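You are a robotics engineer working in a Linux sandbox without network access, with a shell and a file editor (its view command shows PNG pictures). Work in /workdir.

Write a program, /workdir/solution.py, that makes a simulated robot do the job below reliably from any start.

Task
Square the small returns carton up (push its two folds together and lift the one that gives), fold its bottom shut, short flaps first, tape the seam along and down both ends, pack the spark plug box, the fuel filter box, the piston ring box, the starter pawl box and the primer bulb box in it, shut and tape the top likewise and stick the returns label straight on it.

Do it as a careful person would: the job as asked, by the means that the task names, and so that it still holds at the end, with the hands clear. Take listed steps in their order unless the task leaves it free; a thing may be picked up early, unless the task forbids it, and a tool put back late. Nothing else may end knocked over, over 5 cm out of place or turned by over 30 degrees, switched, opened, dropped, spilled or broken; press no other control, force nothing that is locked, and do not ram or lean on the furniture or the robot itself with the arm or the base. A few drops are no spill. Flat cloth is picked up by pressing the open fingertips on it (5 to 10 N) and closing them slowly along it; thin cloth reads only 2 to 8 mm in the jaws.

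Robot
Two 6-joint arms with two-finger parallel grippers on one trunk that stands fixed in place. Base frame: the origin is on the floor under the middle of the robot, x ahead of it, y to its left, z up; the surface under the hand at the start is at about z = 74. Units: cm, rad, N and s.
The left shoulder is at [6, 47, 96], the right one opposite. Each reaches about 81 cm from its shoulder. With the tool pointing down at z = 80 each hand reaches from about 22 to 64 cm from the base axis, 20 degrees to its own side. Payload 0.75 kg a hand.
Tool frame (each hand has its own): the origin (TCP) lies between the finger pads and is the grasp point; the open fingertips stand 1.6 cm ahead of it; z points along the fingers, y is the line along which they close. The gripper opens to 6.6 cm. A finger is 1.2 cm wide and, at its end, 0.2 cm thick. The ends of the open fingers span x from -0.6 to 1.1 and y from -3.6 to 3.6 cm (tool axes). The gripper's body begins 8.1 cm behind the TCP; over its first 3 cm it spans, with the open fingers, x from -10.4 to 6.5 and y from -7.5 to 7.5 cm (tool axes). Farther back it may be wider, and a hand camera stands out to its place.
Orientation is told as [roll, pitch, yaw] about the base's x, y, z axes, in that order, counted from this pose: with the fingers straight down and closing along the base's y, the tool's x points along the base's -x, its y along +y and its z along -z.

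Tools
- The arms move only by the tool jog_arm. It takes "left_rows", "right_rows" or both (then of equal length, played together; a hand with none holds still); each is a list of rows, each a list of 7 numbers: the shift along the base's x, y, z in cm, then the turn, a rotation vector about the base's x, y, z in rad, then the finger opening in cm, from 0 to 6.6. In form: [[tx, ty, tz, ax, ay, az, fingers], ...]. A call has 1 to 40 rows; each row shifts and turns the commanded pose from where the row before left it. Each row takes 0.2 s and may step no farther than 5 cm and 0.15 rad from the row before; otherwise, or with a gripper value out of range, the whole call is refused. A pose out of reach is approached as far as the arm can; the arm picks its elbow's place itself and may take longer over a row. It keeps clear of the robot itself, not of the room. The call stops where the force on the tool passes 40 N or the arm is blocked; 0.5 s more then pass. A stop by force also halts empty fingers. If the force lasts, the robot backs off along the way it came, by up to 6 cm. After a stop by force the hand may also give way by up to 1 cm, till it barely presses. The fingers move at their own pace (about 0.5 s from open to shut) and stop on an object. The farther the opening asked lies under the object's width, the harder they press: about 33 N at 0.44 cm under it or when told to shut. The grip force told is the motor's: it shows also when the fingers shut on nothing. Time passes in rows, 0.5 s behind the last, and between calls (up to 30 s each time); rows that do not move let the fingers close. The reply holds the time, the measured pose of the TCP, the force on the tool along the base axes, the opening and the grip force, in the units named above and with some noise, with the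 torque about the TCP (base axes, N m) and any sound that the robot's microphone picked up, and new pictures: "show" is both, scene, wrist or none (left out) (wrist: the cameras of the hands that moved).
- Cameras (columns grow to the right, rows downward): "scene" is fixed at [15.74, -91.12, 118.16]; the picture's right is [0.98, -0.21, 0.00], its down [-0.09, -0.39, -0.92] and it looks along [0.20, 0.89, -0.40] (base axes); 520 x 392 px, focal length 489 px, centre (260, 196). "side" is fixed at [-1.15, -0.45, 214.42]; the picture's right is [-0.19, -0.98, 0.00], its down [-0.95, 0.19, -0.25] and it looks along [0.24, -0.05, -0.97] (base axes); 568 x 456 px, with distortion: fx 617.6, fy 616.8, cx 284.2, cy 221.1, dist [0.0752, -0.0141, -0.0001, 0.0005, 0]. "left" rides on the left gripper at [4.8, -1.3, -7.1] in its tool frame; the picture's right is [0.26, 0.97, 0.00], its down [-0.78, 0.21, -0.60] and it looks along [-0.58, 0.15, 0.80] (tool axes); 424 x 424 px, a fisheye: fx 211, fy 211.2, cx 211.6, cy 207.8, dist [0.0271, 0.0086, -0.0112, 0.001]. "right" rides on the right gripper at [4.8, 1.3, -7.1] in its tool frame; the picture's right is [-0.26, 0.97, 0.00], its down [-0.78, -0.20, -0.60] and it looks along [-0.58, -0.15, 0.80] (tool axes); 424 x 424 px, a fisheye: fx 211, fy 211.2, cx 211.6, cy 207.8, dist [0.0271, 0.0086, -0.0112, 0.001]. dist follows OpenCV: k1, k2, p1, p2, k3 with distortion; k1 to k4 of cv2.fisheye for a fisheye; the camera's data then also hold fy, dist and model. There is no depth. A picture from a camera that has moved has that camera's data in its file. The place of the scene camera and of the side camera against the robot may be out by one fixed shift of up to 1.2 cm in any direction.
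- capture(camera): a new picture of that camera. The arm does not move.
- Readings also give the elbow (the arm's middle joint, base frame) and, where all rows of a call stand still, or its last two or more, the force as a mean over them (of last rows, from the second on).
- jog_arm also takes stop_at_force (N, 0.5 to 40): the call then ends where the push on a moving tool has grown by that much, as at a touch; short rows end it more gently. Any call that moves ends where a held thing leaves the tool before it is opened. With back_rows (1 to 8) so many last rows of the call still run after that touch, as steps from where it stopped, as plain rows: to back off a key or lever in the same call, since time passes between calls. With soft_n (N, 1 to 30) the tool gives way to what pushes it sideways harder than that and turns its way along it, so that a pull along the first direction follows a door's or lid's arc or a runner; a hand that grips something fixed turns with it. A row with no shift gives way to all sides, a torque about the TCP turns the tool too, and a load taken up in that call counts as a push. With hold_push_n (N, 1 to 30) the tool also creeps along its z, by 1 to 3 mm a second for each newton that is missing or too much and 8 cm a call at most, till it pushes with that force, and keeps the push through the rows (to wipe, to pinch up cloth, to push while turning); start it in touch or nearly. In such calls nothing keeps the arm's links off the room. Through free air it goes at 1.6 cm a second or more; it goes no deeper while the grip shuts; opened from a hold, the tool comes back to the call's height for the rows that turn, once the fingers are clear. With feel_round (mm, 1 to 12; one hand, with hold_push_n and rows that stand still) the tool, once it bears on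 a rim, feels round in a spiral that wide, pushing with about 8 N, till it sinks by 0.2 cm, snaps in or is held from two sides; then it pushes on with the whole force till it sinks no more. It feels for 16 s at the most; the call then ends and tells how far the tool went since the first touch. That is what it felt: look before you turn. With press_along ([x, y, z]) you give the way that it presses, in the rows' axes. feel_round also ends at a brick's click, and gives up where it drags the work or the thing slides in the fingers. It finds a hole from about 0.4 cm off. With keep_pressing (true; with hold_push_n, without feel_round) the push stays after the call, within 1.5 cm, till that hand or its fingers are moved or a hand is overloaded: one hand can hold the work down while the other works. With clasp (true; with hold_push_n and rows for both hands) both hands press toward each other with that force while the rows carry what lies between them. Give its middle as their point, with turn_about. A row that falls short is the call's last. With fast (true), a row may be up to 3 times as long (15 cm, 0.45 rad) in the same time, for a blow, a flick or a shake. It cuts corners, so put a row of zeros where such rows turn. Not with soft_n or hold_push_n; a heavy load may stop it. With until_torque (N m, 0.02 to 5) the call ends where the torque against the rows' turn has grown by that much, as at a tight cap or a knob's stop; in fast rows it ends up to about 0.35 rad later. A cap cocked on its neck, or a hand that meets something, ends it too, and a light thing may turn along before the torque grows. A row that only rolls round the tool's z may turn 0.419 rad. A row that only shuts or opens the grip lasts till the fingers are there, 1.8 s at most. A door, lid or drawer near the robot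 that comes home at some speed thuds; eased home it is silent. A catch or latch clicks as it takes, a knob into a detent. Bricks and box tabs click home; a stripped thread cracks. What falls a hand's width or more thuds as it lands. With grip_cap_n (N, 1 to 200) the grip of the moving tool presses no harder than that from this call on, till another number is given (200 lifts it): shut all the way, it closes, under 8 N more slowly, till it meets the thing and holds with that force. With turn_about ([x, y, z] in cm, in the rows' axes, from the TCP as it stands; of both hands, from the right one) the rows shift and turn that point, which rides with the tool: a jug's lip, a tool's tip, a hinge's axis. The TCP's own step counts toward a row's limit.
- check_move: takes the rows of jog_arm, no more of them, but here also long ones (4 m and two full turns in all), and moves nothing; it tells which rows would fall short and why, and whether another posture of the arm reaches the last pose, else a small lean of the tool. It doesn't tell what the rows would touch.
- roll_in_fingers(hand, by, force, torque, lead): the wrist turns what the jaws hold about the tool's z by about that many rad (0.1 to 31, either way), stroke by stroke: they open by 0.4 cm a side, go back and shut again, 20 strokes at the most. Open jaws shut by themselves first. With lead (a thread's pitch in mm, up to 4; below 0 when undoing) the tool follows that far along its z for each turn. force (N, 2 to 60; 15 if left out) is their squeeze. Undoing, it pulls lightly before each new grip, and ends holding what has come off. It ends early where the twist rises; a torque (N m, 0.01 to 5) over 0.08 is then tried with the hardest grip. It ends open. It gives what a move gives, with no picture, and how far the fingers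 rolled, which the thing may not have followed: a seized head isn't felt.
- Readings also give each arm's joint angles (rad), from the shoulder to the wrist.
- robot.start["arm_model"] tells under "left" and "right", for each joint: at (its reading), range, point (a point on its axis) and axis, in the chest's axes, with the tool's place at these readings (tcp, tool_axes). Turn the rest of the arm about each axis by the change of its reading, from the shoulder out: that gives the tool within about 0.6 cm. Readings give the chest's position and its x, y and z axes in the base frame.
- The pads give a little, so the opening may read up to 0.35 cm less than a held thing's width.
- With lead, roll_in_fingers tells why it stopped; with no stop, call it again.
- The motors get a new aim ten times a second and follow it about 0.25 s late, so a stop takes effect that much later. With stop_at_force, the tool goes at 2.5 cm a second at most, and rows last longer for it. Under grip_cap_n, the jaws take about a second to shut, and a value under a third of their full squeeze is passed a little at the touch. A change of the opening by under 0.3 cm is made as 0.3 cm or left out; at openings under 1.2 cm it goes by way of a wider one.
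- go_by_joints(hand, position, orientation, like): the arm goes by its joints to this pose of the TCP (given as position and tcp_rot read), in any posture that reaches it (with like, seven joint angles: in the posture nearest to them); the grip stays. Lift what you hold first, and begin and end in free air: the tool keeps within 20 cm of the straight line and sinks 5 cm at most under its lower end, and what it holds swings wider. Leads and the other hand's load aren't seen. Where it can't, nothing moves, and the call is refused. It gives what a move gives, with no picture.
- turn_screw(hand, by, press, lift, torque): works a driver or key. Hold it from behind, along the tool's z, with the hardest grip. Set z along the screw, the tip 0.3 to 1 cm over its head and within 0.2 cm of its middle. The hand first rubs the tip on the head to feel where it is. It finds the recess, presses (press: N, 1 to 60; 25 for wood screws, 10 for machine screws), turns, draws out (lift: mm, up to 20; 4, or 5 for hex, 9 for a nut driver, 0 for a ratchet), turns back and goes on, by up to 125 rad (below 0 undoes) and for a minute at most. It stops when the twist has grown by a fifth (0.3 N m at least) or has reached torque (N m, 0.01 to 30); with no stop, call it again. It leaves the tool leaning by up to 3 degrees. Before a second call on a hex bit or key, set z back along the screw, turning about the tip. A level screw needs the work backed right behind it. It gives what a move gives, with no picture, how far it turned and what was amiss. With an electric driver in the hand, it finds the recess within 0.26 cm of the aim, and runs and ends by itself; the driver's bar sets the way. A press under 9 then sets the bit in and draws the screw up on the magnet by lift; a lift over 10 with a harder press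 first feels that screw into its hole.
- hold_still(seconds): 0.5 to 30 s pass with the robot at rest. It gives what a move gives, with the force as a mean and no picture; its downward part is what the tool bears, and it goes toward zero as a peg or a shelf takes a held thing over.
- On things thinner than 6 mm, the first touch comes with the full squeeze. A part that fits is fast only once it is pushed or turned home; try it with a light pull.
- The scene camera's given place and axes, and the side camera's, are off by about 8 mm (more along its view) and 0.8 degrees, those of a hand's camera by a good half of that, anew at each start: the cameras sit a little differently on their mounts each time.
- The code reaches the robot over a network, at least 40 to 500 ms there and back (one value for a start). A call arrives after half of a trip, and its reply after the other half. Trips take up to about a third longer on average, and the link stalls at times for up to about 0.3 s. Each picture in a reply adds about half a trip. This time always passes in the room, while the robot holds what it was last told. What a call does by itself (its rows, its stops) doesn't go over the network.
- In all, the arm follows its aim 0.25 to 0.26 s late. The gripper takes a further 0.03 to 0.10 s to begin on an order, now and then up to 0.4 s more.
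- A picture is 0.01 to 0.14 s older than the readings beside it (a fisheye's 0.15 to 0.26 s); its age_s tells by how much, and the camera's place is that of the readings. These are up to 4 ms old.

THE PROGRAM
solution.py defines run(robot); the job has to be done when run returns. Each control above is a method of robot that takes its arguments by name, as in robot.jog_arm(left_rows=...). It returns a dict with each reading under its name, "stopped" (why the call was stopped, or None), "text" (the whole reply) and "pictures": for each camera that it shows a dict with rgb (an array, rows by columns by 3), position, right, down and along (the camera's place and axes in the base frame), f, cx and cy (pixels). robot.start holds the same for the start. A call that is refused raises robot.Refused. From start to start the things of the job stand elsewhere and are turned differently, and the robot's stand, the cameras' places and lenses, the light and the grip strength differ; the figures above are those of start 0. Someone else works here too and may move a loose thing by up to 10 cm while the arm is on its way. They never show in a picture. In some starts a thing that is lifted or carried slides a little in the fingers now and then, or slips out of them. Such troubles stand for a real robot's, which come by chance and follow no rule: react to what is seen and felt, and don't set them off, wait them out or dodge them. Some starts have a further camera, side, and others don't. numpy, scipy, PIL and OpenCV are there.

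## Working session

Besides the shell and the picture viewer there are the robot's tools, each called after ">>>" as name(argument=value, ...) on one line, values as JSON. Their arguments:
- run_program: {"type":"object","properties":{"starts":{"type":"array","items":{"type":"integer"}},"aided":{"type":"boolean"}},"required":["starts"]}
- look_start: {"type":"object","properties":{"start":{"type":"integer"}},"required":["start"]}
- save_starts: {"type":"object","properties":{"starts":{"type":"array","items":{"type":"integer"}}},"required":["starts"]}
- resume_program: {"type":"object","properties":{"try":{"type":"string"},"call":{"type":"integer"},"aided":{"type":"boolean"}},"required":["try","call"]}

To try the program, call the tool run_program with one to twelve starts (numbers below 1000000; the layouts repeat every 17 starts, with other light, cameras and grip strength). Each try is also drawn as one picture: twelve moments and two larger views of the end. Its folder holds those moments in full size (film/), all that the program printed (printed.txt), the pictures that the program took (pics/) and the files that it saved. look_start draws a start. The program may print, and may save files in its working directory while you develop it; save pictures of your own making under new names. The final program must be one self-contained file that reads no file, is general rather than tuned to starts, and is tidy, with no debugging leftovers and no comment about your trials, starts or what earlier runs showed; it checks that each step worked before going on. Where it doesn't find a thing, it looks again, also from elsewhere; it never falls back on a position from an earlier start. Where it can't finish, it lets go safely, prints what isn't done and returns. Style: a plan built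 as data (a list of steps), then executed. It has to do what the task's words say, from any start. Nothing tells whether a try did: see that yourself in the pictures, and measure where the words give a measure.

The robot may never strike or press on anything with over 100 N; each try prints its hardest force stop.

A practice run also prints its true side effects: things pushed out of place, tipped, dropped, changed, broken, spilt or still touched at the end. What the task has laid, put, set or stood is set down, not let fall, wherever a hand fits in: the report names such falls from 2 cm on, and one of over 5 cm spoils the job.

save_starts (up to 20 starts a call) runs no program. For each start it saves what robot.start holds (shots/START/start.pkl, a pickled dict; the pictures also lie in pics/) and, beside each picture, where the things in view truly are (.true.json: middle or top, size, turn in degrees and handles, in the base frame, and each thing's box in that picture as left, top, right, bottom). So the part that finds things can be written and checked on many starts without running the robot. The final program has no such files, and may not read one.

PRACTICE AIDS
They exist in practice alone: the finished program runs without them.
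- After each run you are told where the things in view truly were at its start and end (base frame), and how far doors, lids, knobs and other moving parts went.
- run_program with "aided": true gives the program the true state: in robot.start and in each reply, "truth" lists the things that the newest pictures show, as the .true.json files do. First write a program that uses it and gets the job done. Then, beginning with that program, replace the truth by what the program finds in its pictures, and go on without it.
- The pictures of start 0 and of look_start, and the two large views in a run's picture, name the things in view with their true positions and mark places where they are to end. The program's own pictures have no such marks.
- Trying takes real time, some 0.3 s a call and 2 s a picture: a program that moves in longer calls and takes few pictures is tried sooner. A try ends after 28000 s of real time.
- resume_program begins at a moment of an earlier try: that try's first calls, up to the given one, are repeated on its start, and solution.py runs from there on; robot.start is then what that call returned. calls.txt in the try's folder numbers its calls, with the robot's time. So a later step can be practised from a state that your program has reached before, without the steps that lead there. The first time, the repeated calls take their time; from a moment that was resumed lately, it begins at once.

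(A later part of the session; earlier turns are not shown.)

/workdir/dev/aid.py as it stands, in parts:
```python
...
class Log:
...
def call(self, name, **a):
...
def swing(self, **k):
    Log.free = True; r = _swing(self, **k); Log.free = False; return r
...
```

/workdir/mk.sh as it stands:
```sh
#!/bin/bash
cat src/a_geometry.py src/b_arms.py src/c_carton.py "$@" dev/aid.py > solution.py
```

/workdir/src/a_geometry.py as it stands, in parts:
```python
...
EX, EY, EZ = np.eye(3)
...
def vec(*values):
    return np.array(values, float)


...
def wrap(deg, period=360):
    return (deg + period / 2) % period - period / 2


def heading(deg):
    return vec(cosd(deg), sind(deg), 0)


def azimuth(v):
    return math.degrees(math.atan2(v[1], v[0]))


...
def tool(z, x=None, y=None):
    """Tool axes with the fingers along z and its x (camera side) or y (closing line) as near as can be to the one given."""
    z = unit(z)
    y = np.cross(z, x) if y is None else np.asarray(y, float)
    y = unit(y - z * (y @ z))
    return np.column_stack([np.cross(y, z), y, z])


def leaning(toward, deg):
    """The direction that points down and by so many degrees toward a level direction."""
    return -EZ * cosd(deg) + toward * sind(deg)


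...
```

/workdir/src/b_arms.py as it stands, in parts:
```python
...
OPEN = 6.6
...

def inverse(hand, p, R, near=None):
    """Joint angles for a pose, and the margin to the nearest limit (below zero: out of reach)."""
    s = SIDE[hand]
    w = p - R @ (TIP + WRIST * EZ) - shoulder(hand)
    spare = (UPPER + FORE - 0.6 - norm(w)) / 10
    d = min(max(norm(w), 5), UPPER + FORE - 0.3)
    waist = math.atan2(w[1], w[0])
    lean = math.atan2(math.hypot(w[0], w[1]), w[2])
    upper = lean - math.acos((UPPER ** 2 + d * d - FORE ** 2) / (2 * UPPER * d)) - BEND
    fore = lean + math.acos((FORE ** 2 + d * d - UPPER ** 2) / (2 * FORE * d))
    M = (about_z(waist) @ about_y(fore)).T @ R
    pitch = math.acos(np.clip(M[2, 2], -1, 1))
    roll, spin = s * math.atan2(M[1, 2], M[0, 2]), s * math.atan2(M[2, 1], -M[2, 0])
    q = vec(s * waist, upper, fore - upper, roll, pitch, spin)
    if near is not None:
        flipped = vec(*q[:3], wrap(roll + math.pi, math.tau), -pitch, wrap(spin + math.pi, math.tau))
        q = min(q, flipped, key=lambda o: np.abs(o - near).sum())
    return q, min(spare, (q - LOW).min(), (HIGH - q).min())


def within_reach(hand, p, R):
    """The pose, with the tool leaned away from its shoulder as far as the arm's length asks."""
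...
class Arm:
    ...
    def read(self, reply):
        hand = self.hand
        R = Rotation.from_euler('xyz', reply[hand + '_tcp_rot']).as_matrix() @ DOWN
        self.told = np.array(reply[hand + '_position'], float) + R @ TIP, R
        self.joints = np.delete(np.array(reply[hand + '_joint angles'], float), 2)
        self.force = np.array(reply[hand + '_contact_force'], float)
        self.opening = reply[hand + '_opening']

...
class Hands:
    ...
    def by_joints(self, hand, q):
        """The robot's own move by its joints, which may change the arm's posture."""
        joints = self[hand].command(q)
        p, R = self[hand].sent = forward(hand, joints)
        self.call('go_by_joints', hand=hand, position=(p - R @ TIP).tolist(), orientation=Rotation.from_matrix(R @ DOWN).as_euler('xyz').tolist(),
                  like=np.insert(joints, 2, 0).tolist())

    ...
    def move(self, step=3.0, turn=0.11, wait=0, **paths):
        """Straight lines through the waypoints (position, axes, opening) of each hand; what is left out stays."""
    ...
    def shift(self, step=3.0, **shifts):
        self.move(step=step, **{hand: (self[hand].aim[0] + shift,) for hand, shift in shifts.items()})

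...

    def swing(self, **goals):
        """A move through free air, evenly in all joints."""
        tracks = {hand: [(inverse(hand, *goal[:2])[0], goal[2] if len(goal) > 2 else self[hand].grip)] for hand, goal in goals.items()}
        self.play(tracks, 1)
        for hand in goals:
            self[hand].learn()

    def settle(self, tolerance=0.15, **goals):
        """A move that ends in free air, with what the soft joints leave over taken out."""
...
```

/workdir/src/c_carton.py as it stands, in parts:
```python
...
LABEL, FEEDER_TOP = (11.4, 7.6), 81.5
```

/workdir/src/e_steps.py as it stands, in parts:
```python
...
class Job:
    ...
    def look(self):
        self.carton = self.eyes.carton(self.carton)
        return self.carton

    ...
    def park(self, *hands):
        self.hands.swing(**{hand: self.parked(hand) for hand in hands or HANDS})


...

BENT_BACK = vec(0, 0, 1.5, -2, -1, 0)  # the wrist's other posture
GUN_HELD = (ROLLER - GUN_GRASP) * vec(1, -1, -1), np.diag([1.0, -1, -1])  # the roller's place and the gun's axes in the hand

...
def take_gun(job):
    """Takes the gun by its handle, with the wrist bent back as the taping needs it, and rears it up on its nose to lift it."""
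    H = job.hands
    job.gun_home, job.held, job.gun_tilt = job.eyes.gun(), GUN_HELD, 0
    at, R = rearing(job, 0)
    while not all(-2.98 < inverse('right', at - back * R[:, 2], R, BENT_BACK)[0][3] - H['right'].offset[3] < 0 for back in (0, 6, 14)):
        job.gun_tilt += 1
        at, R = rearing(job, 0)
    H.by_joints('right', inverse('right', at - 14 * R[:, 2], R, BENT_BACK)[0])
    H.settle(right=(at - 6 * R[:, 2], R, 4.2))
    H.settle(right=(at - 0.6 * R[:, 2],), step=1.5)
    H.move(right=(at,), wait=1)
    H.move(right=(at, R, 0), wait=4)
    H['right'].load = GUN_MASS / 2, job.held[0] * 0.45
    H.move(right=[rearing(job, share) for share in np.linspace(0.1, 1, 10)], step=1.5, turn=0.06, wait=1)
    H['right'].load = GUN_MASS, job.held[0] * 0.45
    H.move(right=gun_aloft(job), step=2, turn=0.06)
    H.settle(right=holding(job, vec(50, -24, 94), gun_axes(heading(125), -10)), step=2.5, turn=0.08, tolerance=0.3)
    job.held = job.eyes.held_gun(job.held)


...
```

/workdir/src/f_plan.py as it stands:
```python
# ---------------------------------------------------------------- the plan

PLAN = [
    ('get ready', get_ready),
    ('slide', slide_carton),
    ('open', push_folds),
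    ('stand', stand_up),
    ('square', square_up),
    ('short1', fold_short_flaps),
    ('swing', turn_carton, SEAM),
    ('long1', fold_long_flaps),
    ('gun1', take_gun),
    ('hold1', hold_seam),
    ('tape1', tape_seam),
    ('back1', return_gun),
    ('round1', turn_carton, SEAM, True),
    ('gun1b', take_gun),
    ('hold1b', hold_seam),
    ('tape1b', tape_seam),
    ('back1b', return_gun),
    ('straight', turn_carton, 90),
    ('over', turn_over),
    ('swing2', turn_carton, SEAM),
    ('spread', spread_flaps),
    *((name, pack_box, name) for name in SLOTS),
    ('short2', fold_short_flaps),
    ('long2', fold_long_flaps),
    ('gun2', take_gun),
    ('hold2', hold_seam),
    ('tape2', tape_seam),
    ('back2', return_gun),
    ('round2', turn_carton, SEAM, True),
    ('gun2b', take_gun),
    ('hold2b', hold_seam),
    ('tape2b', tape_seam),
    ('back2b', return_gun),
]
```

View /workdir/view/a.png

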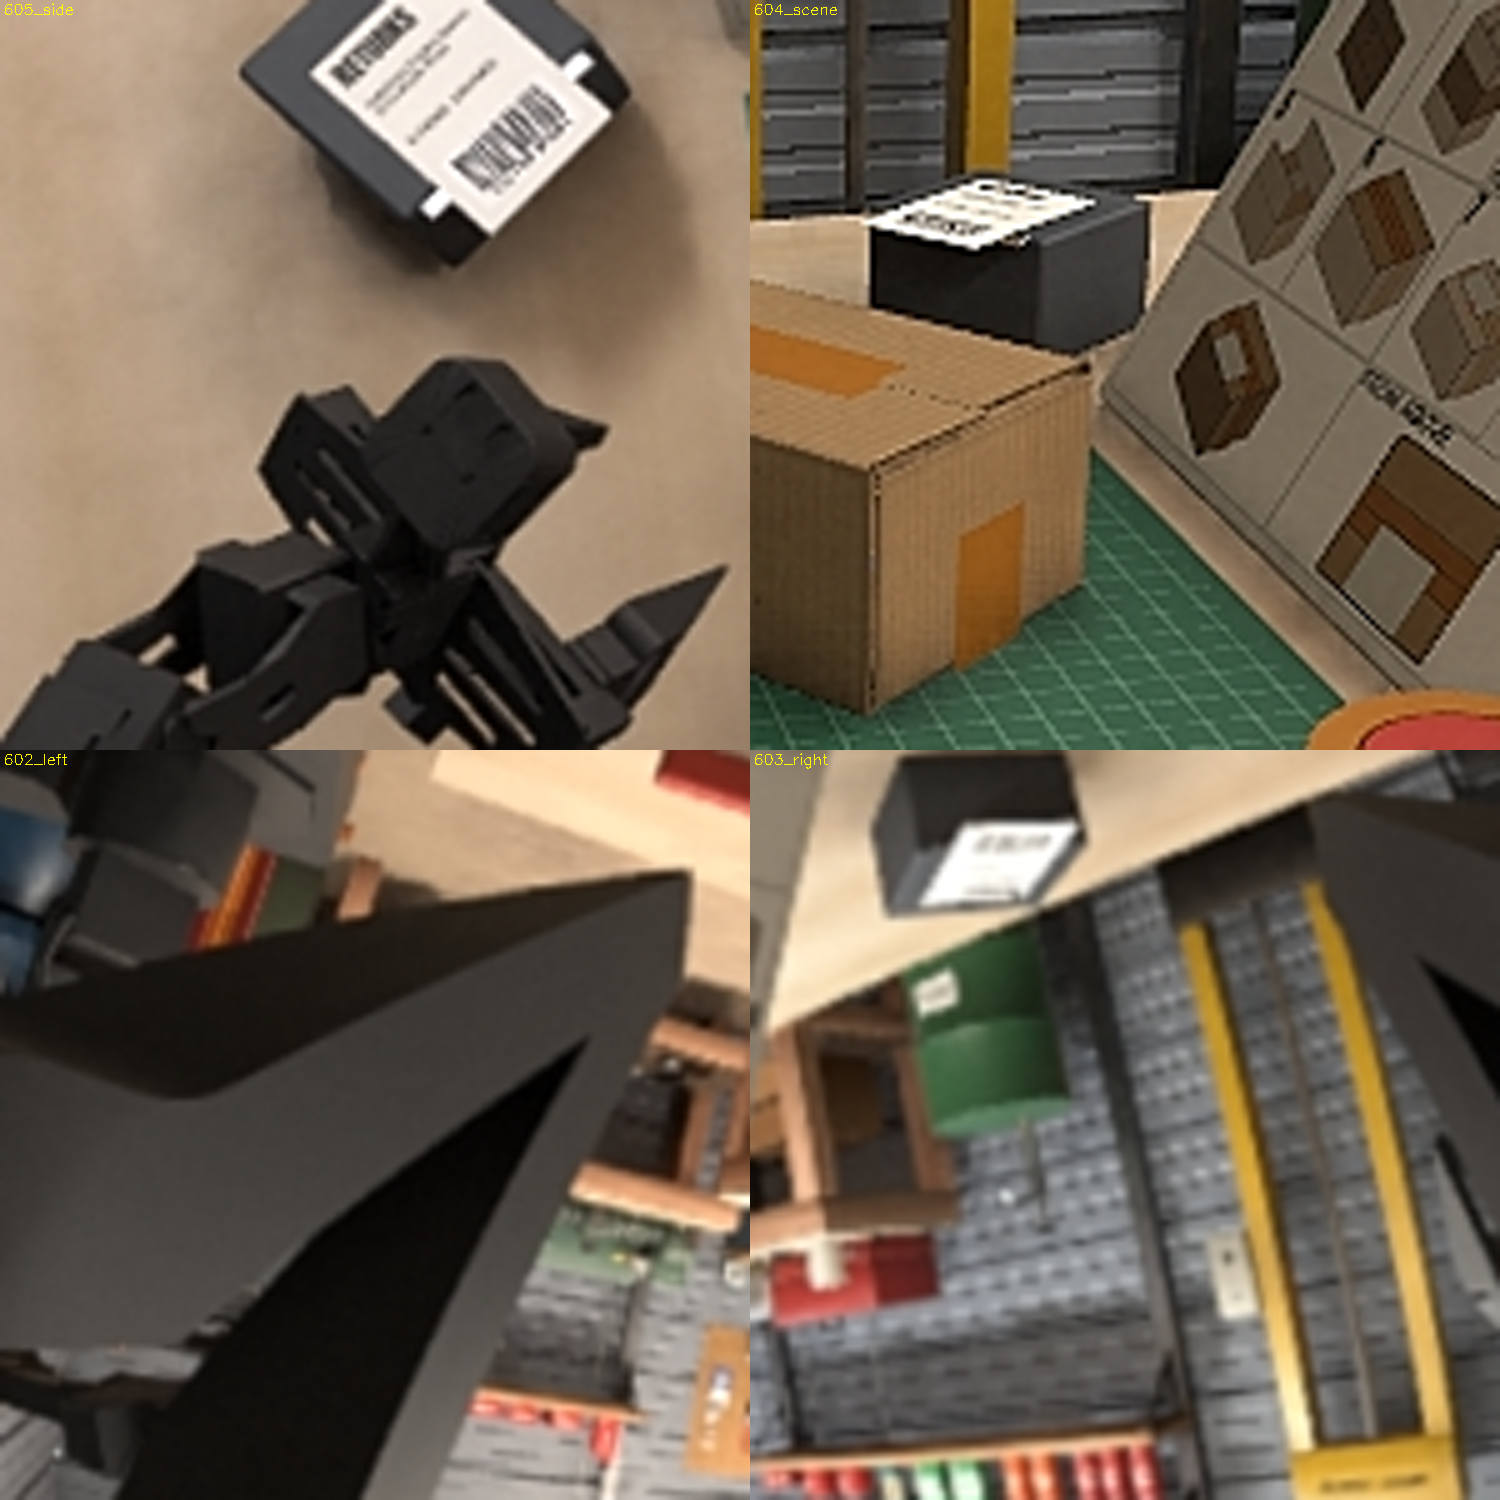

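```bash
cd /workdir && cat > dev/x3.py <<'E'

def snap(job, *cams):
    Log.truth = {}
    for c in cams: job.hands.call('capture', camera=c)
    print('   LABEL', [(n, {k: v for k, v in t.items() if k not in ('name', 'box')}) for n, t in Log.truth.items() if 'label' in n and 'feeder' not in n])

def label1(job):
    H = job.hands
    p, way = vec(57.4, 33.2, 81.5), heading(37)
    end = p - 5.7 * way
    # look from above with the left, then watch with the right
    z = leaning(way, 20)
    H.swing(left=(end + 10 * EZ - 3 * way, tool(z, x=-way), OPEN))
    snap(job, 'left')
    z = leaning(heading(70), 65)
    H.swing(right=(*within_reach('right', vec(42, 14, 92), tool(z, x=-EZ)), OPEN))
    R = tool(leaning(way, 78), x=np.cross(way, EZ))
    near = vec(0, 0, 2, 0, -1, 0)
    for k in (8, 0): print(inverse('left', end - k * R[:, 2], R, near))
    H.by_joints('left', inverse('left', end - 8 * R[:, 2] + 3 * EZ, R, near)[0])
    H.settle(left=(end - 3 * R[:, 2], R, 2.5))
    snap(job, 'left', 'right')
    H.settle(left=(end + 1.5 * way,), step=1.0, tolerance=0.1)
    snap(job, 'left', 'right')
    H.move(left=(None, None, 0), wait=4)
    snap(job, 'left', 'right')
    H.move(left=(end + 1.5 * way + 1.5 * EZ,), step=0.5, wait=1)
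    snap(job, 'left', 'right')
    H.move(left=(end + 1.5 * way + 5 * EZ,), step=0.7, wait=1)
    snap(job, 'left', 'right', 'scene')
    H.move(left=(end + 1.5 * way + 12 * EZ,), step=1, wait=1)
    snap(job, 'left', 'right', 'scene', 'side')
PLAN.append(('label1', label1))
E
sed -i "s/^STOP = .*/STOP = 'label1'/; s/^TRACE = .*/TRACE = 0/" dev/aid.py; ./mk.sh dev/truth_eyes.py src/e_steps.py src/f_plan.py dev/x3.py; cat mock.py; python mock.py - 2>&1 | tail -22 | cut -c1-200
```

```text
"""kinematic dry run of solution.py:  python mock.py [state-key-prefix]"""
import sys,pickle,glob,numpy as np,os
from scipy.spatial.transform import Rotation as Rot
import solution as S
S.MOCK=True; S.Log.loud=len(sys.argv)>2
class R:
    class Refused(Exception): pass
    def __init__(s):
        s.start=pickle.load(open('shots/0/start.pkl','rb')); s.t=0
        s.q={h:np.delete(np.array(s.start[h+'_joint angles']),2) for h in S.HANDS}; s.g={h:6.6 for h in S.HANDS}
        if len(sys.argv)>1 and sys.argv[1]!='-':
            f=max((f for f in glob.glob('state/*.pkl') if pickle.load(open(f,'rb'))[1]==sys.argv[1]),key=os.path.getmtime)
            j=S.unpack(pickle.load(open(f,'rb'))[0]); s.t=float(f[6:14])
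            for h in S.HANDS: s.q[h]=j.hands[h].q-j.hands[h].offset; s.g[h]=j.hands[h].grip
            s.start={**s.start,**s.reply()}
        s.c=None
    def reply(s):
        r=dict(time=s.t,stopped=None,text='',pictures={})
        for h in S.HANDS:
            p,M=S.forward(h,s.q[h])
            r.update({h+'_position':p-M@S.TIP,h+'_tcp_rot':Rot.from_matrix(M@S.DOWN).as_euler('xyz'),h+'_joint angles':np.insert(s.q[h],2,0),h+'_contact_force':[0,0,0],h+'_opening':s.g[h],h+'_gripper_force':0,h+'_moment':[0,0,0]})
        return r
    def jog_arm(s,**k):
        A=S.Log.hands
        if s.c is None: s.c={h:S.inverse(h,*S.Log.sent0[h],s.q[h])[0] for h in S.HANDS}
        for h in S.HANDS:
            for row in k.get(h+'_rows',[]):
                assert np.linalg.norm(row[:3])<=5 and np.linalg.norm(row[3:6])<=0.15 and 0<=row[6]<=6.6,row
                p,M=S.forward(h,s.c[h]); M2=Rot.from_rotvec(row[3:6]).as_matrix()@M
                s.c[h]=S.inverse(h,p-M@S.TIP+row[:3]+M2@S.TIP,M2,s.c[h])[0]; s.g[h]=row[6]
                m=S.weight_moments(h,s.q[h],A[h].load); b=0.92*(S.FRICTION+S.LOADED*abs(m)); z=s.c[h]+S.SAG*m; s.q[h]=np.clip(s.q[h],z-b,z+b)
        s.t+=0.5+0.2*len(k.get('left_rows',k.get('right_rows'))); return s.reply()
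    def go_by_joints(s,hand,position,orientation,like):
        s.c[hand]=np.delete(np.array(like),2); s.q[hand]=s.c[hand].copy(); return s.reply()
    def capture(s,camera): return dict(time=s.t,pictures={camera:s.start.get('pictures',{}).get(camera)},text='',stopped=None)
    def check_move(s,**k): return dict(text='',stopped=None)
    def hold_still(s,seconds): s.t+=seconds; return s.reply()
S.run(R())
#448 r[ 48.9 -35.2  89.4] e[ 0.  0. -0.] r0 lag2.2 F[0 0 0] o5.00  
#449 r[ 29.1 -15.7 107.4] e[-0.3 -0.1  0.9] r1 lag0.0 F[0 0 0] o5.00  
== back2b lim0.2
#450 l[50.5 28.  91.5] e[ 0.  0. -0.] r0 lag0.9 F[0 0 0] o6.60  
   LABEL []
#452 r[42. 14. 92.] e[-0.  0.  0.] r0 lag1.5 F[0 0 0] o6.60  
(array([ 1. ,  0.8,  1.8,  1.7, -1.4,  1. ]), np.float64(0.40060765236732454))
(array([ 0.8,  0.8,  1.7,  1.6, -1.3,  1. ]), np.float64(0.36947572559129094))
#453 l[46.5 25.  86.6] e[-0.1 -0.   0.4] r0 lag0.0 F[0 0 0] o6.60  
#454 l[50.5 28.  82.1] e[-0.  0.  0.] r0 lag0.7 F[0 0 0] o2.50  
   LABEL []
#457 l[54.  30.7 81.5] e[-0.  0.  0.] r0 lag0.7 F[0 0 0] o2.50  
   LABEL []
#460 l[54.  30.7 81.5] e[-0.  0.  0.] r0 lag0.7 F[0 0 0] o0.00  
   LABEL []
#463 l[54.  30.7 83. ] e[-0.  0.  0.] r0 lag2.1 F[0 0 0] o0.00  
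   LABEL []
#466 l[54.  30.7 86.5] e[-0.  0.  0.] r0 lag2.0 F[0 0 0] o0.00  
   LABEL []
#470 l[54.  30.7 93.5] e[-0.  0.  0.] r0 lag2.3 F[0 0 0] o0.00  
   LABEL []
== label1 table1.9
```

```bash
cd /workdir && sed -i "s/near = vec(0, 0, 2, 0, -1, 0)/near = None/" dev/x3.py && ./mk.sh dev/truth_eyes.py src/e_steps.py src/f_plan.py dev/x3.py; python mock.py - 2>&1 | tail -15 | cut -c1-200 | head -4
```

```text
(array([ 0.8,  0.8,  1.7, -1.6,  1.3, -2.1]), np.float64(0.36947572559129094))
#453 l[46.6 25.  86.6] e[ 0.  -0.1  0.5] r1 lag0.0 F[0 0 0] o6.60  
#454 l[50.5 28.  82.1] e[-0.  0. -0.] r0 lag0.7 F[0 0 0] o2.50  
   LABEL []
```

>>> resume_program(try="051_start0", call=611, aided=true)

```text
start 0: the program crashed; ended at 1188 s after 4 calls; force stops 0; side effects: none; picture: runs/053_start0/film.png
truly, at the start (base frame, cm): spark plug box middle [31.5, 33.1, 75.3], turned 164.0 degrees; small returns carton inside top [40.7, 3.6, 82.0], turned -96.0 degrees; fuel filter box middle [41.8, 29.2, 75.7], turned -172.0 degrees; piston ring box middle [31.1, -32.0, 75.0], turned -162.0 degrees; starter pawl box middle [32.7, -45.3, 75.2], turned -3.0 degrees; primer bulb box middle [44.4, -26.8, 75.6], turned -94.0 degrees; returns label middle [57.4, 33.2, 81.5], turned -53.0 degrees; small returns carton left bottom flap middle [37.0, 7.5, 75.0], turned to 0.0 degrees (shut 90.0, open 0.0); small returns carton back bottom flap middle [34.8, -10.9, 75.3], turned to 0.0 degrees (shut 90.0, open 0.0); small returns carton left wall middle [45.4, 6.7, 75.0], turned to 2.0 degrees (shut 90.0, open 0.0); small returns carton right bottom flap middle [34.8, -14.4, 74.6], turned to -0.0 degrees (shut 90.0, open 0.0); small returns carton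 front bottom flap middle [36.2, 4.0, 74.4], turned to 0.0 degrees (shut 90.0, open 0.0); small returns carton back wall middle [43.6, -11.8, 75.3], turned to 178.0 degrees (shut 90.0, open 0.0); small returns carton right wall middle [43.3, -15.3, 74.6], turned to 2.0 degrees (shut 90.0, open 0.0); small returns carton left top flap middle [53.9, 5.8, 75.0], turned to 0.0 degrees (shut 90.0, open 0.0); label feeder middle [59.5, 34.8, 77.7], turned -53.0 degrees
truly, at the end (base frame, cm): small returns carton middle [45.1, 7.2, 79.4], turned -53.0 degrees; returns label middle [57.4, 33.2, 81.5], turned -53.0 degrees; small returns carton left top flap middle [34.8, 8.3, 84.1], turned to 90.5 degrees (shut 90.0, open 0.0); small returns carton front top flap middle [42.0, 4.9, 84.5], turned to 90.3 degrees (shut 90.0, open 0.0); small returns carton left wall middle [32.4, 11.2, 79.4], turned to 87.5 degrees (shut 90.0, open 0.0); small returns carton back top flap middle [36.2, -0.3, 84.5], turned to 90.4 degrees (shut 90.0, open 0.0); small returns carton right top flap middle [43.4, -3.7, 84.0], turned to 92.0 degrees (shut 90.0, open 0.0); label feeder middle [59.5, 34.8, 77.7], turned -53.0 degrees; small returns carton back wall middle [33.2, -2.6, 79.4], turned to 92.5 degrees (shut 90.0, open 0.0); small returns carton right wall middle [45.8, -6.7, 79.4], turned to 87.5 degrees (shut 90.0, open 0.0); carton leaflet middle [70.1, 1.2, 87.3], turned -90.0 degrees
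truly, parts that move: small returns carton left bottom flap turns from 90 (shut) to 0 (open) degrees: 0 at the start, 0 to 0 on the way, 0 at the end; small returns carton back bottom flap turns from 90 (shut) to 0 (open) degrees: 0 at the start, 0 to 0 on the way, 0 at the end; small returns carton left wall turns from 90 (shut) to 0 (open) degrees: 2 at the start, 2 to 87.5 on the way, 87.5 at the end; small returns carton right bottom flap turns from 90 (shut) to 0 (open) degrees: -0 at the start, -0 to -0 on the way, -0 at the end; small returns carton front bottom flap turns from 90 (shut) to 0 (open) degrees: 0 at the start, 0 to 0 on the way, 0 at the end; small returns carton back wall turns from 90 (shut) to 0 (open) degrees: 178 at the start, 92.5 to 178 on the way, 92.5 at the end; small returns carton right wall turns from 90 (shut) to 0 (open) degrees: 2 at the start, 2 to 87.5 on the way, 87.5 at the end; small returns carton left top flap turns from 90 (shut) to 0 (open) degrees: 0 at the start, 0 to 90.5 on the way, 90.5 at the end
resumed after back2b 01182.00_29_22_107_29_-17_107.pkl 01181.70_29_22_107_28_-17_107
#612 l[50.4 28.  92.1] e[-0.   0.   0.6] r1 lag0.8 F[-5  3 -1] o6.59  
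   LABEL [('returns label', {'centre': [57.4, 33.2, 81.5], 'size': [7.6, 11.4, 0.0], 'yaw': -53.0, 'tilt': 0, 'foot_top_z': [81.4, 81.6]})]
#614 r[42.  14.  92.2] e[-0.   0.   0.2] r0 lag1.4 F[-2 -5  2] o6.57  
(array([ 1. ,  0.8,  1.8, -1.4,  1.4, -2.1]), np.float64(0.42202727899209114))
(array([ 0.8,  0.8,  1.7, -1.6,  1.3, -2.1]), np.float64(0.36947572559129094))
Traceback (most recent call last):
  File "solution.py", line 1168, in run
    try: step(job, *args)
         ~~~~^^^^^^^^^^^^
  File "solution.py", line 1072, in label1
    H.by_joints('left', inverse('left', end - 8 * R[:, 2] + 3 * EZ, R, near)[0])
    ~~~~~~~~~~~^^^^^^^^^^^^^^^^^^^^^^^^^^^^^^^^^^^^^^^^^^^^^^^^^^^^^^^^^^^^^^^^^
  File "solution.py", line 334, in by_joints
    self.call('go_by_joints', hand=hand, position=(p - R @ TIP).tolist(), orientation=Rotation.from_matrix(R @ DOWN).as_euler('xyz').tolist(),
    ~~~~~~~~~^^^^^^^^^^^^^^^^^^^^^^^^^^^^^^^^^^^^^^^^^^^^^^^^^^^^^^^^^^^^^^^^^^^^^^^^^^^^^^^^^^^^^^^^^^^^^^^^^^^^^^^^^^^^^^^^^^^^^^^^^^^^^^^^^
  File "solution.py", line 1092, in call
    r = _call(self, name, **a); Log.calls += 1; Log.last = r if 'left_tcp_rot' in r else {**Log.last, **r}
  File "solution.py", line 285, in call
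    reply = getattr(self.robot, name)(**arguments)
Refused: it found no way there; nothing moved
```

```bash
cd /workdir && python - <<'E'
s=open('dev/x3.py').read()
s=s.replace("    H.by_joints('left', inverse('left', end - 8 * R[:, 2] + 3 * EZ, R, near)[0])\n","    H.swing(left=(end - 5 * R[:, 2] + 9 * EZ, R))\n")
s=s.replace("vec(42, 14, 92)","vec(44, 12, 92)")
open('dev/x3.py','w').write(s)
E
./mk.sh dev/truth_eyes.py src/e_steps.py src/f_plan.py dev/x3.py; python mock.py - 2>&1 | tail -1 | cut -c1-200 | head -4
```

```text
== label1 table1.9
```

>>> resume_program(try="051_start0", call=611, aided=true)

```text
start 0: the program ran to its end; ended at 1214 s after 32 calls; force stops 0; side effects: rt label is still touched; picture: runs/054_start0/film.png
truly, at the start (base frame, cm): spark plug box middle [31.5, 33.1, 75.3], turned 164.0 degrees; small returns carton inside top [40.7, 3.6, 82.0], turned -96.0 degrees; fuel filter box middle [41.8, 29.2, 75.7], turned -172.0 degrees; piston ring box middle [31.1, -32.0, 75.0], turned -162.0 degrees; starter pawl box middle [32.7, -45.3, 75.2], turned -3.0 degrees; primer bulb box middle [44.4, -26.8, 75.6], turned -94.0 degrees; returns label middle [57.4, 33.2, 81.5], turned -53.0 degrees; small returns carton left bottom flap middle [37.0, 7.5, 75.0], turned to 0.0 degrees (shut 90.0, open 0.0); small returns carton back bottom flap middle [34.8, -10.9, 75.3], turned to 0.0 degrees (shut 90.0, open 0.0); small returns carton left wall middle [45.4, 6.7, 75.0], turned to 2.0 degrees (shut 90.0, open 0.0); small returns carton right bottom flap middle [34.8, -14.4, 74.6], turned to -0.0 degrees (shut 90.0, open 0.0); small returns carton front bottom flap middle [36.2, 4.0, 74.4], turned to 0.0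 degrees (shut 90.0, open 0.0); small returns carton back wall middle [43.6, -11.8, 75.3], turned to 178.0 degrees (shut 90.0, open 0.0); small returns carton right wall middle [43.3, -15.3, 74.6], turned to 2.0 degrees (shut 90.0, open 0.0); small returns carton left top flap middle [53.9, 5.8, 75.0], turned to 0.0 degrees (shut 90.0, open 0.0); label feeder middle [59.5, 34.8, 77.7], turned -53.0 degrees
truly, at the end (base frame, cm): small returns carton middle [46.0, 7.2, 79.4], turned -55.0 degrees; returns label middle [57.1, 33.3, 91.0], turned -53.0 degrees; small returns carton front top flap middle [42.9, 5.0, 84.5], turned to 90.3 degrees (shut 90.0, open 0.0); small returns carton left top flap middle [35.8, 8.7, 84.1], turned to 90.3 degrees (shut 90.0, open 0.0); small returns carton back top flap middle [36.9, 0.1, 84.5], turned to 90.3 degrees (shut 90.0, open 0.0); small returns carton left wall middle [33.5, 11.7, 79.4], turned to 87.5 degrees (shut 90.0, open 0.0); small returns carton right top flap middle [44.0, -3.6, 84.0], turned to 91.8 degrees (shut 90.0, open 0.0); label feeder middle [59.5, 34.8, 77.7], turned -53.0 degrees; small returns carton back wall middle [33.8, -2.1, 79.4], turned to 92.5 degrees (shut 90.0, open 0.0); small returns carton right wall middle [46.3, -6.6, 79.4], turned to 87.5 degrees (shut 90.0, open 0.0); carton leaflet middle [70.1, 1.2, 87.3], turned -90.0 degrees; red tape gun middle [50.9, -29.2, 76.9], turned 11.0 degrees
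truly, parts that move: small returns carton left bottom flap turns from 90 (shut) to 0 (open) degrees: 0 at the start, 0 to 0 on the way, 0 at the end; small returns carton back bottom flap turns from 90 (shut) to 0 (open) degrees: 0 at the start, 0 to 0 on the way, 0 at the end; small returns carton left wall turns from 90 (shut) to 0 (open) degrees: 2 at the start, 2 to 87.5 on the way, 87.5 at the end; small returns carton right bottom flap turns from 90 (shut) to 0 (open) degrees: -0 at the start, -0 to -0 on the way, -0 at the end; small returns carton front bottom flap turns from 90 (shut) to 0 (open) degrees: 0 at the start, 0 to 0 on the way, 0 at the end; small returns carton back wall turns from 90 (shut) to 0 (open) degrees: 178 at the start, 92.5 to 178 on the way, 92.5 at the end; small returns carton right wall turns from 90 (shut) to 0 (open) degrees: 2 at the start, 2 to 87.5 on the way, 87.5 at the end; small returns carton left top flap turns from 90 (shut) to 0 (open) degrees: 0 at the start, 0 to 90.5 on the way, 90.3 at the end
  0.6] r0 lag0.7 F[-5  3 -1] o6.59  
   LABEL [('returns label', {'centre': [57.4, 33.2, 81.5], 'size': [7.6, 11.4, 0.0], 'yaw': -53.0, 'tilt': 0, 'foot_top_z': [81.4, 81.6]})]
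#614 r[44.1 12.1 92.4] e[0.1 0.1 0.4] r0 lag1.2 F[-2 -4  1] o6.57  
(array([ 1. ,  0.8,  1.8, -1.4,  1.4, -2.1]), np.float64(0.42202727899209114))
(array([ 0.8,  0.8,  1.7, -1.6,  1.3, -2.1]), np.float64(0.36947572559129094))
#615 l[49.  26.9 91.6] e[0. 0. 0.] r0 lag0.3 F[ 1 -1  2] o6.59  
#616 l[50.6 27.8 82.6] e[ 0.1 -0.2  0.5] r1 lag0.2 F[-3  2  3] o2.54  the left wrist leant on something, up to 7 N
#617 l[50.5 28.  82.6] e[ 0.  -0.   0.5] r1 lag0.5 F[-2  3  5] o2.54  the left wrist leant on something, up to 12 N
#618 l[50.6 27.9 82.6] e[ 0.1 -0.1  0.5] r1 lag1.1 F[-3  4  6] o2.54  the left wrist leant on something, up to 18 N
#619 l[50.6 27.9 82.6] e[ 0.1 -0.1  0.5] r1 lag1.7 F[ 1 -1  6] o2.54  the left wrist leant on something, up to 19 N
   LABEL [('returns label', {'centre': [57.4, 33.2, 81.5], 'size': [7.6, 11.4, 0.0], 'yaw': -53.0, 'tilt': 0, 'foot_top_z': [81.4, 81.6]})]
#622 l[54.  31.1 81.1] e[-0.1  0.4 -0.4] r1 lag0.6 F[-2  2  4] o2.54  the left wrist leant on something, up to 19 N
#623 l[53.7 30.6 81.1] e[-0.4 -0.  -0.4] r1 lag1.8 F[ 1  0 -2] o2.54  the left wrist leant on something, up to 9 N
#624 l[53.8 30.7 81.2] e[-0.3  0.  -0.3] r1 lag2.3 F[-1  1 -2] o2.54  the left wrist leant on something, up to 5 N
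#625 l[54.1 30.5 81.6] e[ 0.1 -0.1  0.1] r0 lag2.1 F[ 1 -1 -2] o2.54  
   LABEL [('returns label', {'centre': [57.4, 33.2, 81.5], 'size': [7.6, 11.4, 0.0], 'yaw': -53.0, 'tilt': 0, 'foot_top_z': [81.4, 81.6]})]
#628 l[54.2 30.6 82.1] e[ 0.2 -0.1  0.6] r1 lag1.6 F[-5  0  1] o0.01  
   LABEL [('returns label', {'centre': [57.5, 33.2, 81.9], 'size': [7.6, 11.4, 0.0], 'yaw': -53.0, 'tilt': 0, 'foot_top_z': [81.5, 82.3]})]
#631 l[54.3 30.6 82.8] e[ 0.2 -0.1 -0.2] r0 lag2.0 F[ 5 -3 -5] o0.01  
   LABEL [('returns label', {'centre': [57.5, 33.3, 82.3], 'size': [7.6, 11.4, 0.0], 'yaw': -53.0, 'tilt': 9, 'foot_top_z': [81.5, 83.0]})]
#634 l[54.3 30.7 86.1] e[ 0.2 -0.  -0.4] r0 lag2.2 F[ 3 -2 -3] o0.01  
   LABEL [('returns label', {'centre': [57.1, 33.1, 83.9], 'size': [7.6, 11.4, 0.0], 'yaw': -53.0, 'tilt': 28, 'foot_top_z': [81.6, 86.3]})]
#638 l[54.2 30.8 93.1] e[ 0.1  0.1 -0.4] r1 lag2.5 F[ 1  0 -3] o0.01  
   LABEL [('returns label', {'centre': [57.0, 33.3, 91.0], 'size': [7.6, 11.4, 0.0], 'yaw': -53.0, 'tilt': 28, 'foot_top_z': [88.6, 93.4]})]
== label1: call 643 t1214
```

```bash
cd /workdir && ls runs/054_start0/pics | grep png | tr '\n' ' '; python mont.py 54 1.25 4 '*_left@0:60,20,360,320' '*_left@2:60,20,360,320' '*_left@3:60,20,360,320' '*_left@6:60,20,360,320' '*_right@1:100,60,400,360' '*_right@4:100,60,400,360' '*_right@5:100,60,400,360' '*_scene@-1:160,0,460,300'
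```

```text
669_left.png 676_left.png 677_right.png 682_left.png 683_right.png 685_left.png 686_right.png 688_left.png 689_right.png 691_left.png 692_right.png 693_scene.png 695_left.png 696_right.png 697_scene.png 698_side.png (750, 1500, 3)
```

View /workdir/view/a.png

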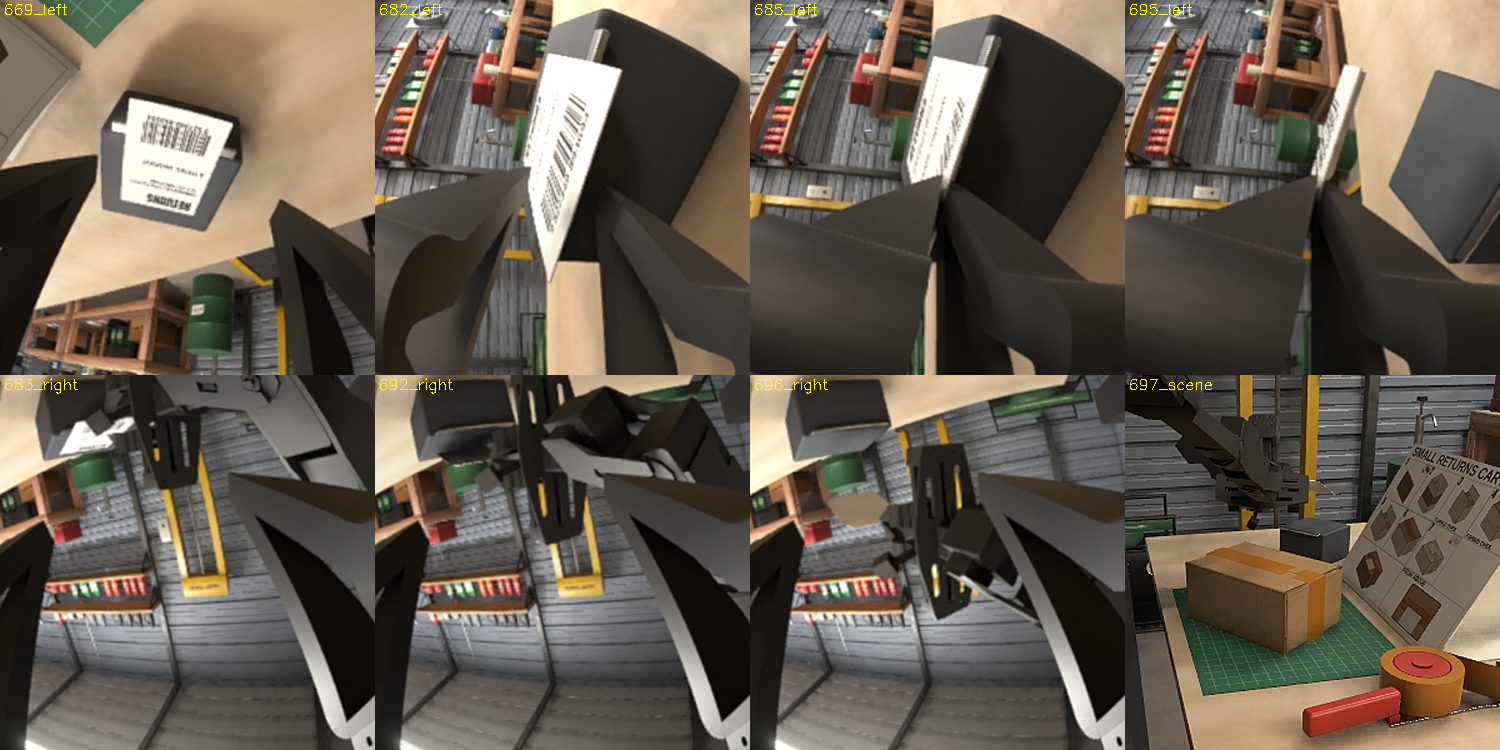

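```bash
cd /workdir; cat >> dev/x3.py <<'E'

def label2(job):
    H = job.hands
    job.park('right')
    c = job.look()
    way = -c.seam
    R = tool(leaning(way, 80), x=np.cross(way, EZ))
    mid = c.top - 3.4 * c.across + 1.0 * c.seam
    at = mid - 4.2 * way
    print('   goal', mid, azimuth(way) - 90)
    H.swing(left=(at + 9 * EZ + 1.0 * way, R))
    S = tool(leaning(heading(75), 30), x=-EZ)
    H.swing(right=(mid + 8 * EZ + 9 * way - 4 * c.across, S, OPEN))
    H.settle(left=(at + 5.8 * EZ + 1.0 * way, R))
    snap(job, 'left', 'right', 'side')
    H.move(left=[(at + 4.3 * EZ + 1.0 * way,), (at + 3 * EZ + 0.5 * way,)], step=0.5, wait=1)
    snap(job, 'left', 'right')
    H.move(left=(at + 1.8 * EZ + 0.2 * way,), step=0.5, wait=1)
    snap(job, 'left', 'right', 'scene')
    S = tool(leaning(-way, 25), x=way)
    p = mid + 4.3 * way + 0.25 * EZ
    H.settle(right=(p + 2.5 * EZ, S, 4.5))
    H.move(right=(p - 0.8 * EZ,), step=0.6, wait=1)
    snap(job, 'left', 'right')
    p = mid + 2 * way + 0.25 * EZ
    H.move(right=[(H['right'].aim[0] + 2 * EZ,), (p + 1.2 * EZ,), (p - 0.8 * EZ,)], step=0.6, wait=1)
    snap(job, 'left', 'right')
    H.move(left=(at + 2.6 * EZ + 0.2 * way, R, 1.6), wait=3)
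    snap(job, 'left', 'right')
    H.move(left=(at + 2.6 * EZ - 1 * way,), step=0.4, wait=1)
    snap(job, 'left', 'right')
    H.move(left=(at + 2.6 * EZ - 4 * way,), step=0.5, wait=1)
    snap(job, 'left', 'right')
    H.shift(left=6 * EZ - 2 * way, right=6 * EZ)
    job.park()
    snap(job, 'left', 'right', 'scene', 'side')
PLAN.append(('label2', label2))
E
sed -i "s/^STOP = .*/STOP = 'label2'/" dev/aid.py; ./mk.sh dev/truth_eyes.py src/e_steps.py src/f_plan.py dev/x3.py; python mock.py - 2>&1 | tail -40 | grep -v LABEL | cut -c1-200 | tail -22
```

```text
#492 r[37.9 -2.1 87.3] e[0. 0. 0.] r0 lag1.0 F[0 0 0] o4.50  
#493 r[37.9 -2.1 84. ] e[ 0.  0. -0.] r0 lag0.6 F[0 0 0] o4.50  
#496 r[36.7 -0.1 84. ] e[ 0.  0. -0.] r0 lag0.7 F[0 0 0] o4.50  
WARN left [33.5  4.9 87.1] margin -0.04 [ 1.   0.5  2.3  3.1  1.1 -1.6] [ 1.   0.5  2.3  3.1  1.1 -1.6]
#499 l[33.5  4.9 87.1] e[0. 0. 0.] r0 lag1.8 F[0 0 0] o1.60  
WARN left [33.3  5.3 87.1] margin -0.04 [ 1.   0.5  2.3  3.1  1.1 -1.6] [ 1.   0.5  2.3  3.1  1.1 -1.6]
WARN left [33.1  5.6 87.1] margin -0.04 [ 1.   0.5  2.3  3.1  1.1 -1.6] [ 1.   0.5  2.4  3.1  1.1 -1.6]
WARN left [32.9  6.  87.1] margin -0.04 [ 1.   0.5  2.4  3.1  1.1 -1.6] [ 1.   0.5  2.4  3.1  1.1 -1.6]
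#502 l[32.9  6.  87.1] e[0. 0. 0.] r0 lag1.9 F[0 0 0] o1.60  
WARN left [32.6  6.4 87.1] margin -0.04 [ 1.   0.5  2.4  3.1  1.1 -1.6] [ 1.   0.5  2.4  3.1  1.1 -1.6]
WARN left [32.4  6.8 87.1] margin -0.04 [ 1.   0.5  2.4  3.1  1.1 -1.6] [ 1.   0.5  2.4  3.1  1.1 -1.6]
WARN left [32.1  7.2 87.1] margin -0.04 [ 1.   0.5  2.4  3.1  1.1 -1.6] [ 1.   0.5  2.4  3.1  1.2 -1.6]
WARN left [31.8  7.7 87.1] margin -0.04 [ 1.   0.5  2.4  3.1  1.2 -1.6] [ 1.   0.5  2.4  3.1  1.2 -1.6]
WARN left [31.6  8.1 87.1] margin -0.03 [ 1.   0.5  2.4  3.1  1.2 -1.6] [ 1.   0.5  2.5  3.1  1.2 -1.6]
WARN left [31.3  8.5 87.1] margin -0.03 [ 1.   0.5  2.5  3.1  1.2 -1.6] [ 1.   0.5  2.5  3.1  1.2 -1.6]
#505 l[31.3  8.5 87.1] e[0. 0. 0.] r0 lag1.7 F[0 0 0] o1.60  
WARN left [30.9  9.1 89.1] margin -0.03 [ 1.   0.5  2.5  3.1  1.2 -1.6] [ 1.   0.4  2.5  3.1  1.1 -1.6]
WARN left [30.6  9.6 91.1] margin -0.03 [ 1.   0.4  2.5  3.1  1.1 -1.6] [ 1.   0.3  2.5  3.1  1.1 -1.5]
WARN left [30.2 10.2 93.1] margin -0.02 [ 1.   0.3  2.5  3.1  1.1 -1.5] [ 1.   0.2  2.6  3.1  1.  -1.5]
#508 l[30.2 10.2 93.1] e[-0.   0.  -0.1] r0 lag1.3 F[0 0 0] o1.60 r[36.7 -0.1 90. ] e[0. 0. 0.] r0 lag3.1 F[0 0 0] o4.50  
#509 l[ 29.4  20.6 106.5] e[ 0. -0.  0.] r0 lag1.4 F[0 0 0] o6.60 r[ 29.4 -15.6 106.5] e[0. 0. 0.] r0 lag1.0 F[0 0 0] o6.60  
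== label2 lim-0.4
```

```bash
cd /workdir && python - <<'E'
s=open('src/b_arms.py').read()
s=s.replace('''def inverse(hand, p, R, near=None):
    """Joint angles for a pose, and the margin to the nearest limit (below zero: out of reach)."""''','''def inverse(hand, p, R, near=None, bent=False):
    """Joint angles for a pose, and the margin to the nearest limit (below zero: out of reach).
    The wrist is bent forward, or back if so asked, or whichever is nearer to the angles given."""''')
s=s.replace('''    if near is not None:
        flipped = vec(*q[:3], wrap(roll + math.pi, math.tau), -pitch, wrap(spin + math.pi, math.tau))
        q = min(q, flipped, key=lambda o: np.abs(o - near).sum())
''','''    flipped = vec(*q[:3], wrap(roll + math.pi, math.tau), -pitch, wrap(spin + math.pi, math.tau))
    if bent or near is not None and np.abs(flipped - near).sum() < np.abs(q - near).sum():
        q = flipped
''')
s=s.replace('''    def swing(self, **goals):''','''    def swing(self, bent=False, **goals):''').replace("[(inverse(hand, *goal[:2])[0],","[(inverse(hand, *goal[:2], bent=bent)[0],")
open('src/b_arms.py','w').write(s)
s=open('src/e_steps.py').read()
s=s.replace("BENT_BACK = vec(0, 0, 1.5, -2, -1, 0)  # the wrist's other posture\n","").replace("R, BENT_BACK)","R, bent=True)")
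open('src/e_steps.py','w').write(s)
s=open('dev/x3.py').read()
s=s.replace("leaning(way, 78)","leaning(way, 68)").replace("H.swing(left=(end - 5 * R[:, 2] + 9 * EZ, R))","H.swing(left=(end - 5 * R[:, 2] + 12 * EZ, R), bent=True)")
s=s.replace("H.swing(left=(at + 9 * EZ + 1.0 * way, R))","H.swing(left=(at + 9 * EZ + 1.0 * way, R), bent=True)")
s=s.replace("end - 3 * R[:, 2], R, 2.5","end - 2 * way, R, 2.5").replace("    for k in (8, 0): print(inverse('left', end - k * R[:, 2], R, near))\n","")
s=s.replace("""    H.move(left=(end + 1.5 * way + 1.5 * EZ,), step=0.5, wait=1)
    snap(job, 'left', 'right')
    H.move(left=(end + 1.5 * way + 5 * EZ,), step=0.7, wait=1)
    snap(job, 'left', 'right', 'scene')
""","""    H.move(left=(end + 1.5 * way + 5 * EZ,), step=0.7, wait=1)
""").replace("snap(job, 'left', 'right', 'scene', 'side')\nPLAN.append(('label1'","snap(job, 'left')\nPLAN.append(('label1'")
open('dev/x3.py','w').write(s)
E
./mk.sh dev/truth_eyes.py src/e_steps.py src/f_plan.py dev/x3.py; python mock.py - 2>&1 | grep -E 'WARN|==' | cut -c1-200 | tail -5
```

```text
== hold2b pitch1.5
== tape2b pitch1.7
== back2b lim0.2
== label1 pitch1.4 hands1.8
== label2 
```

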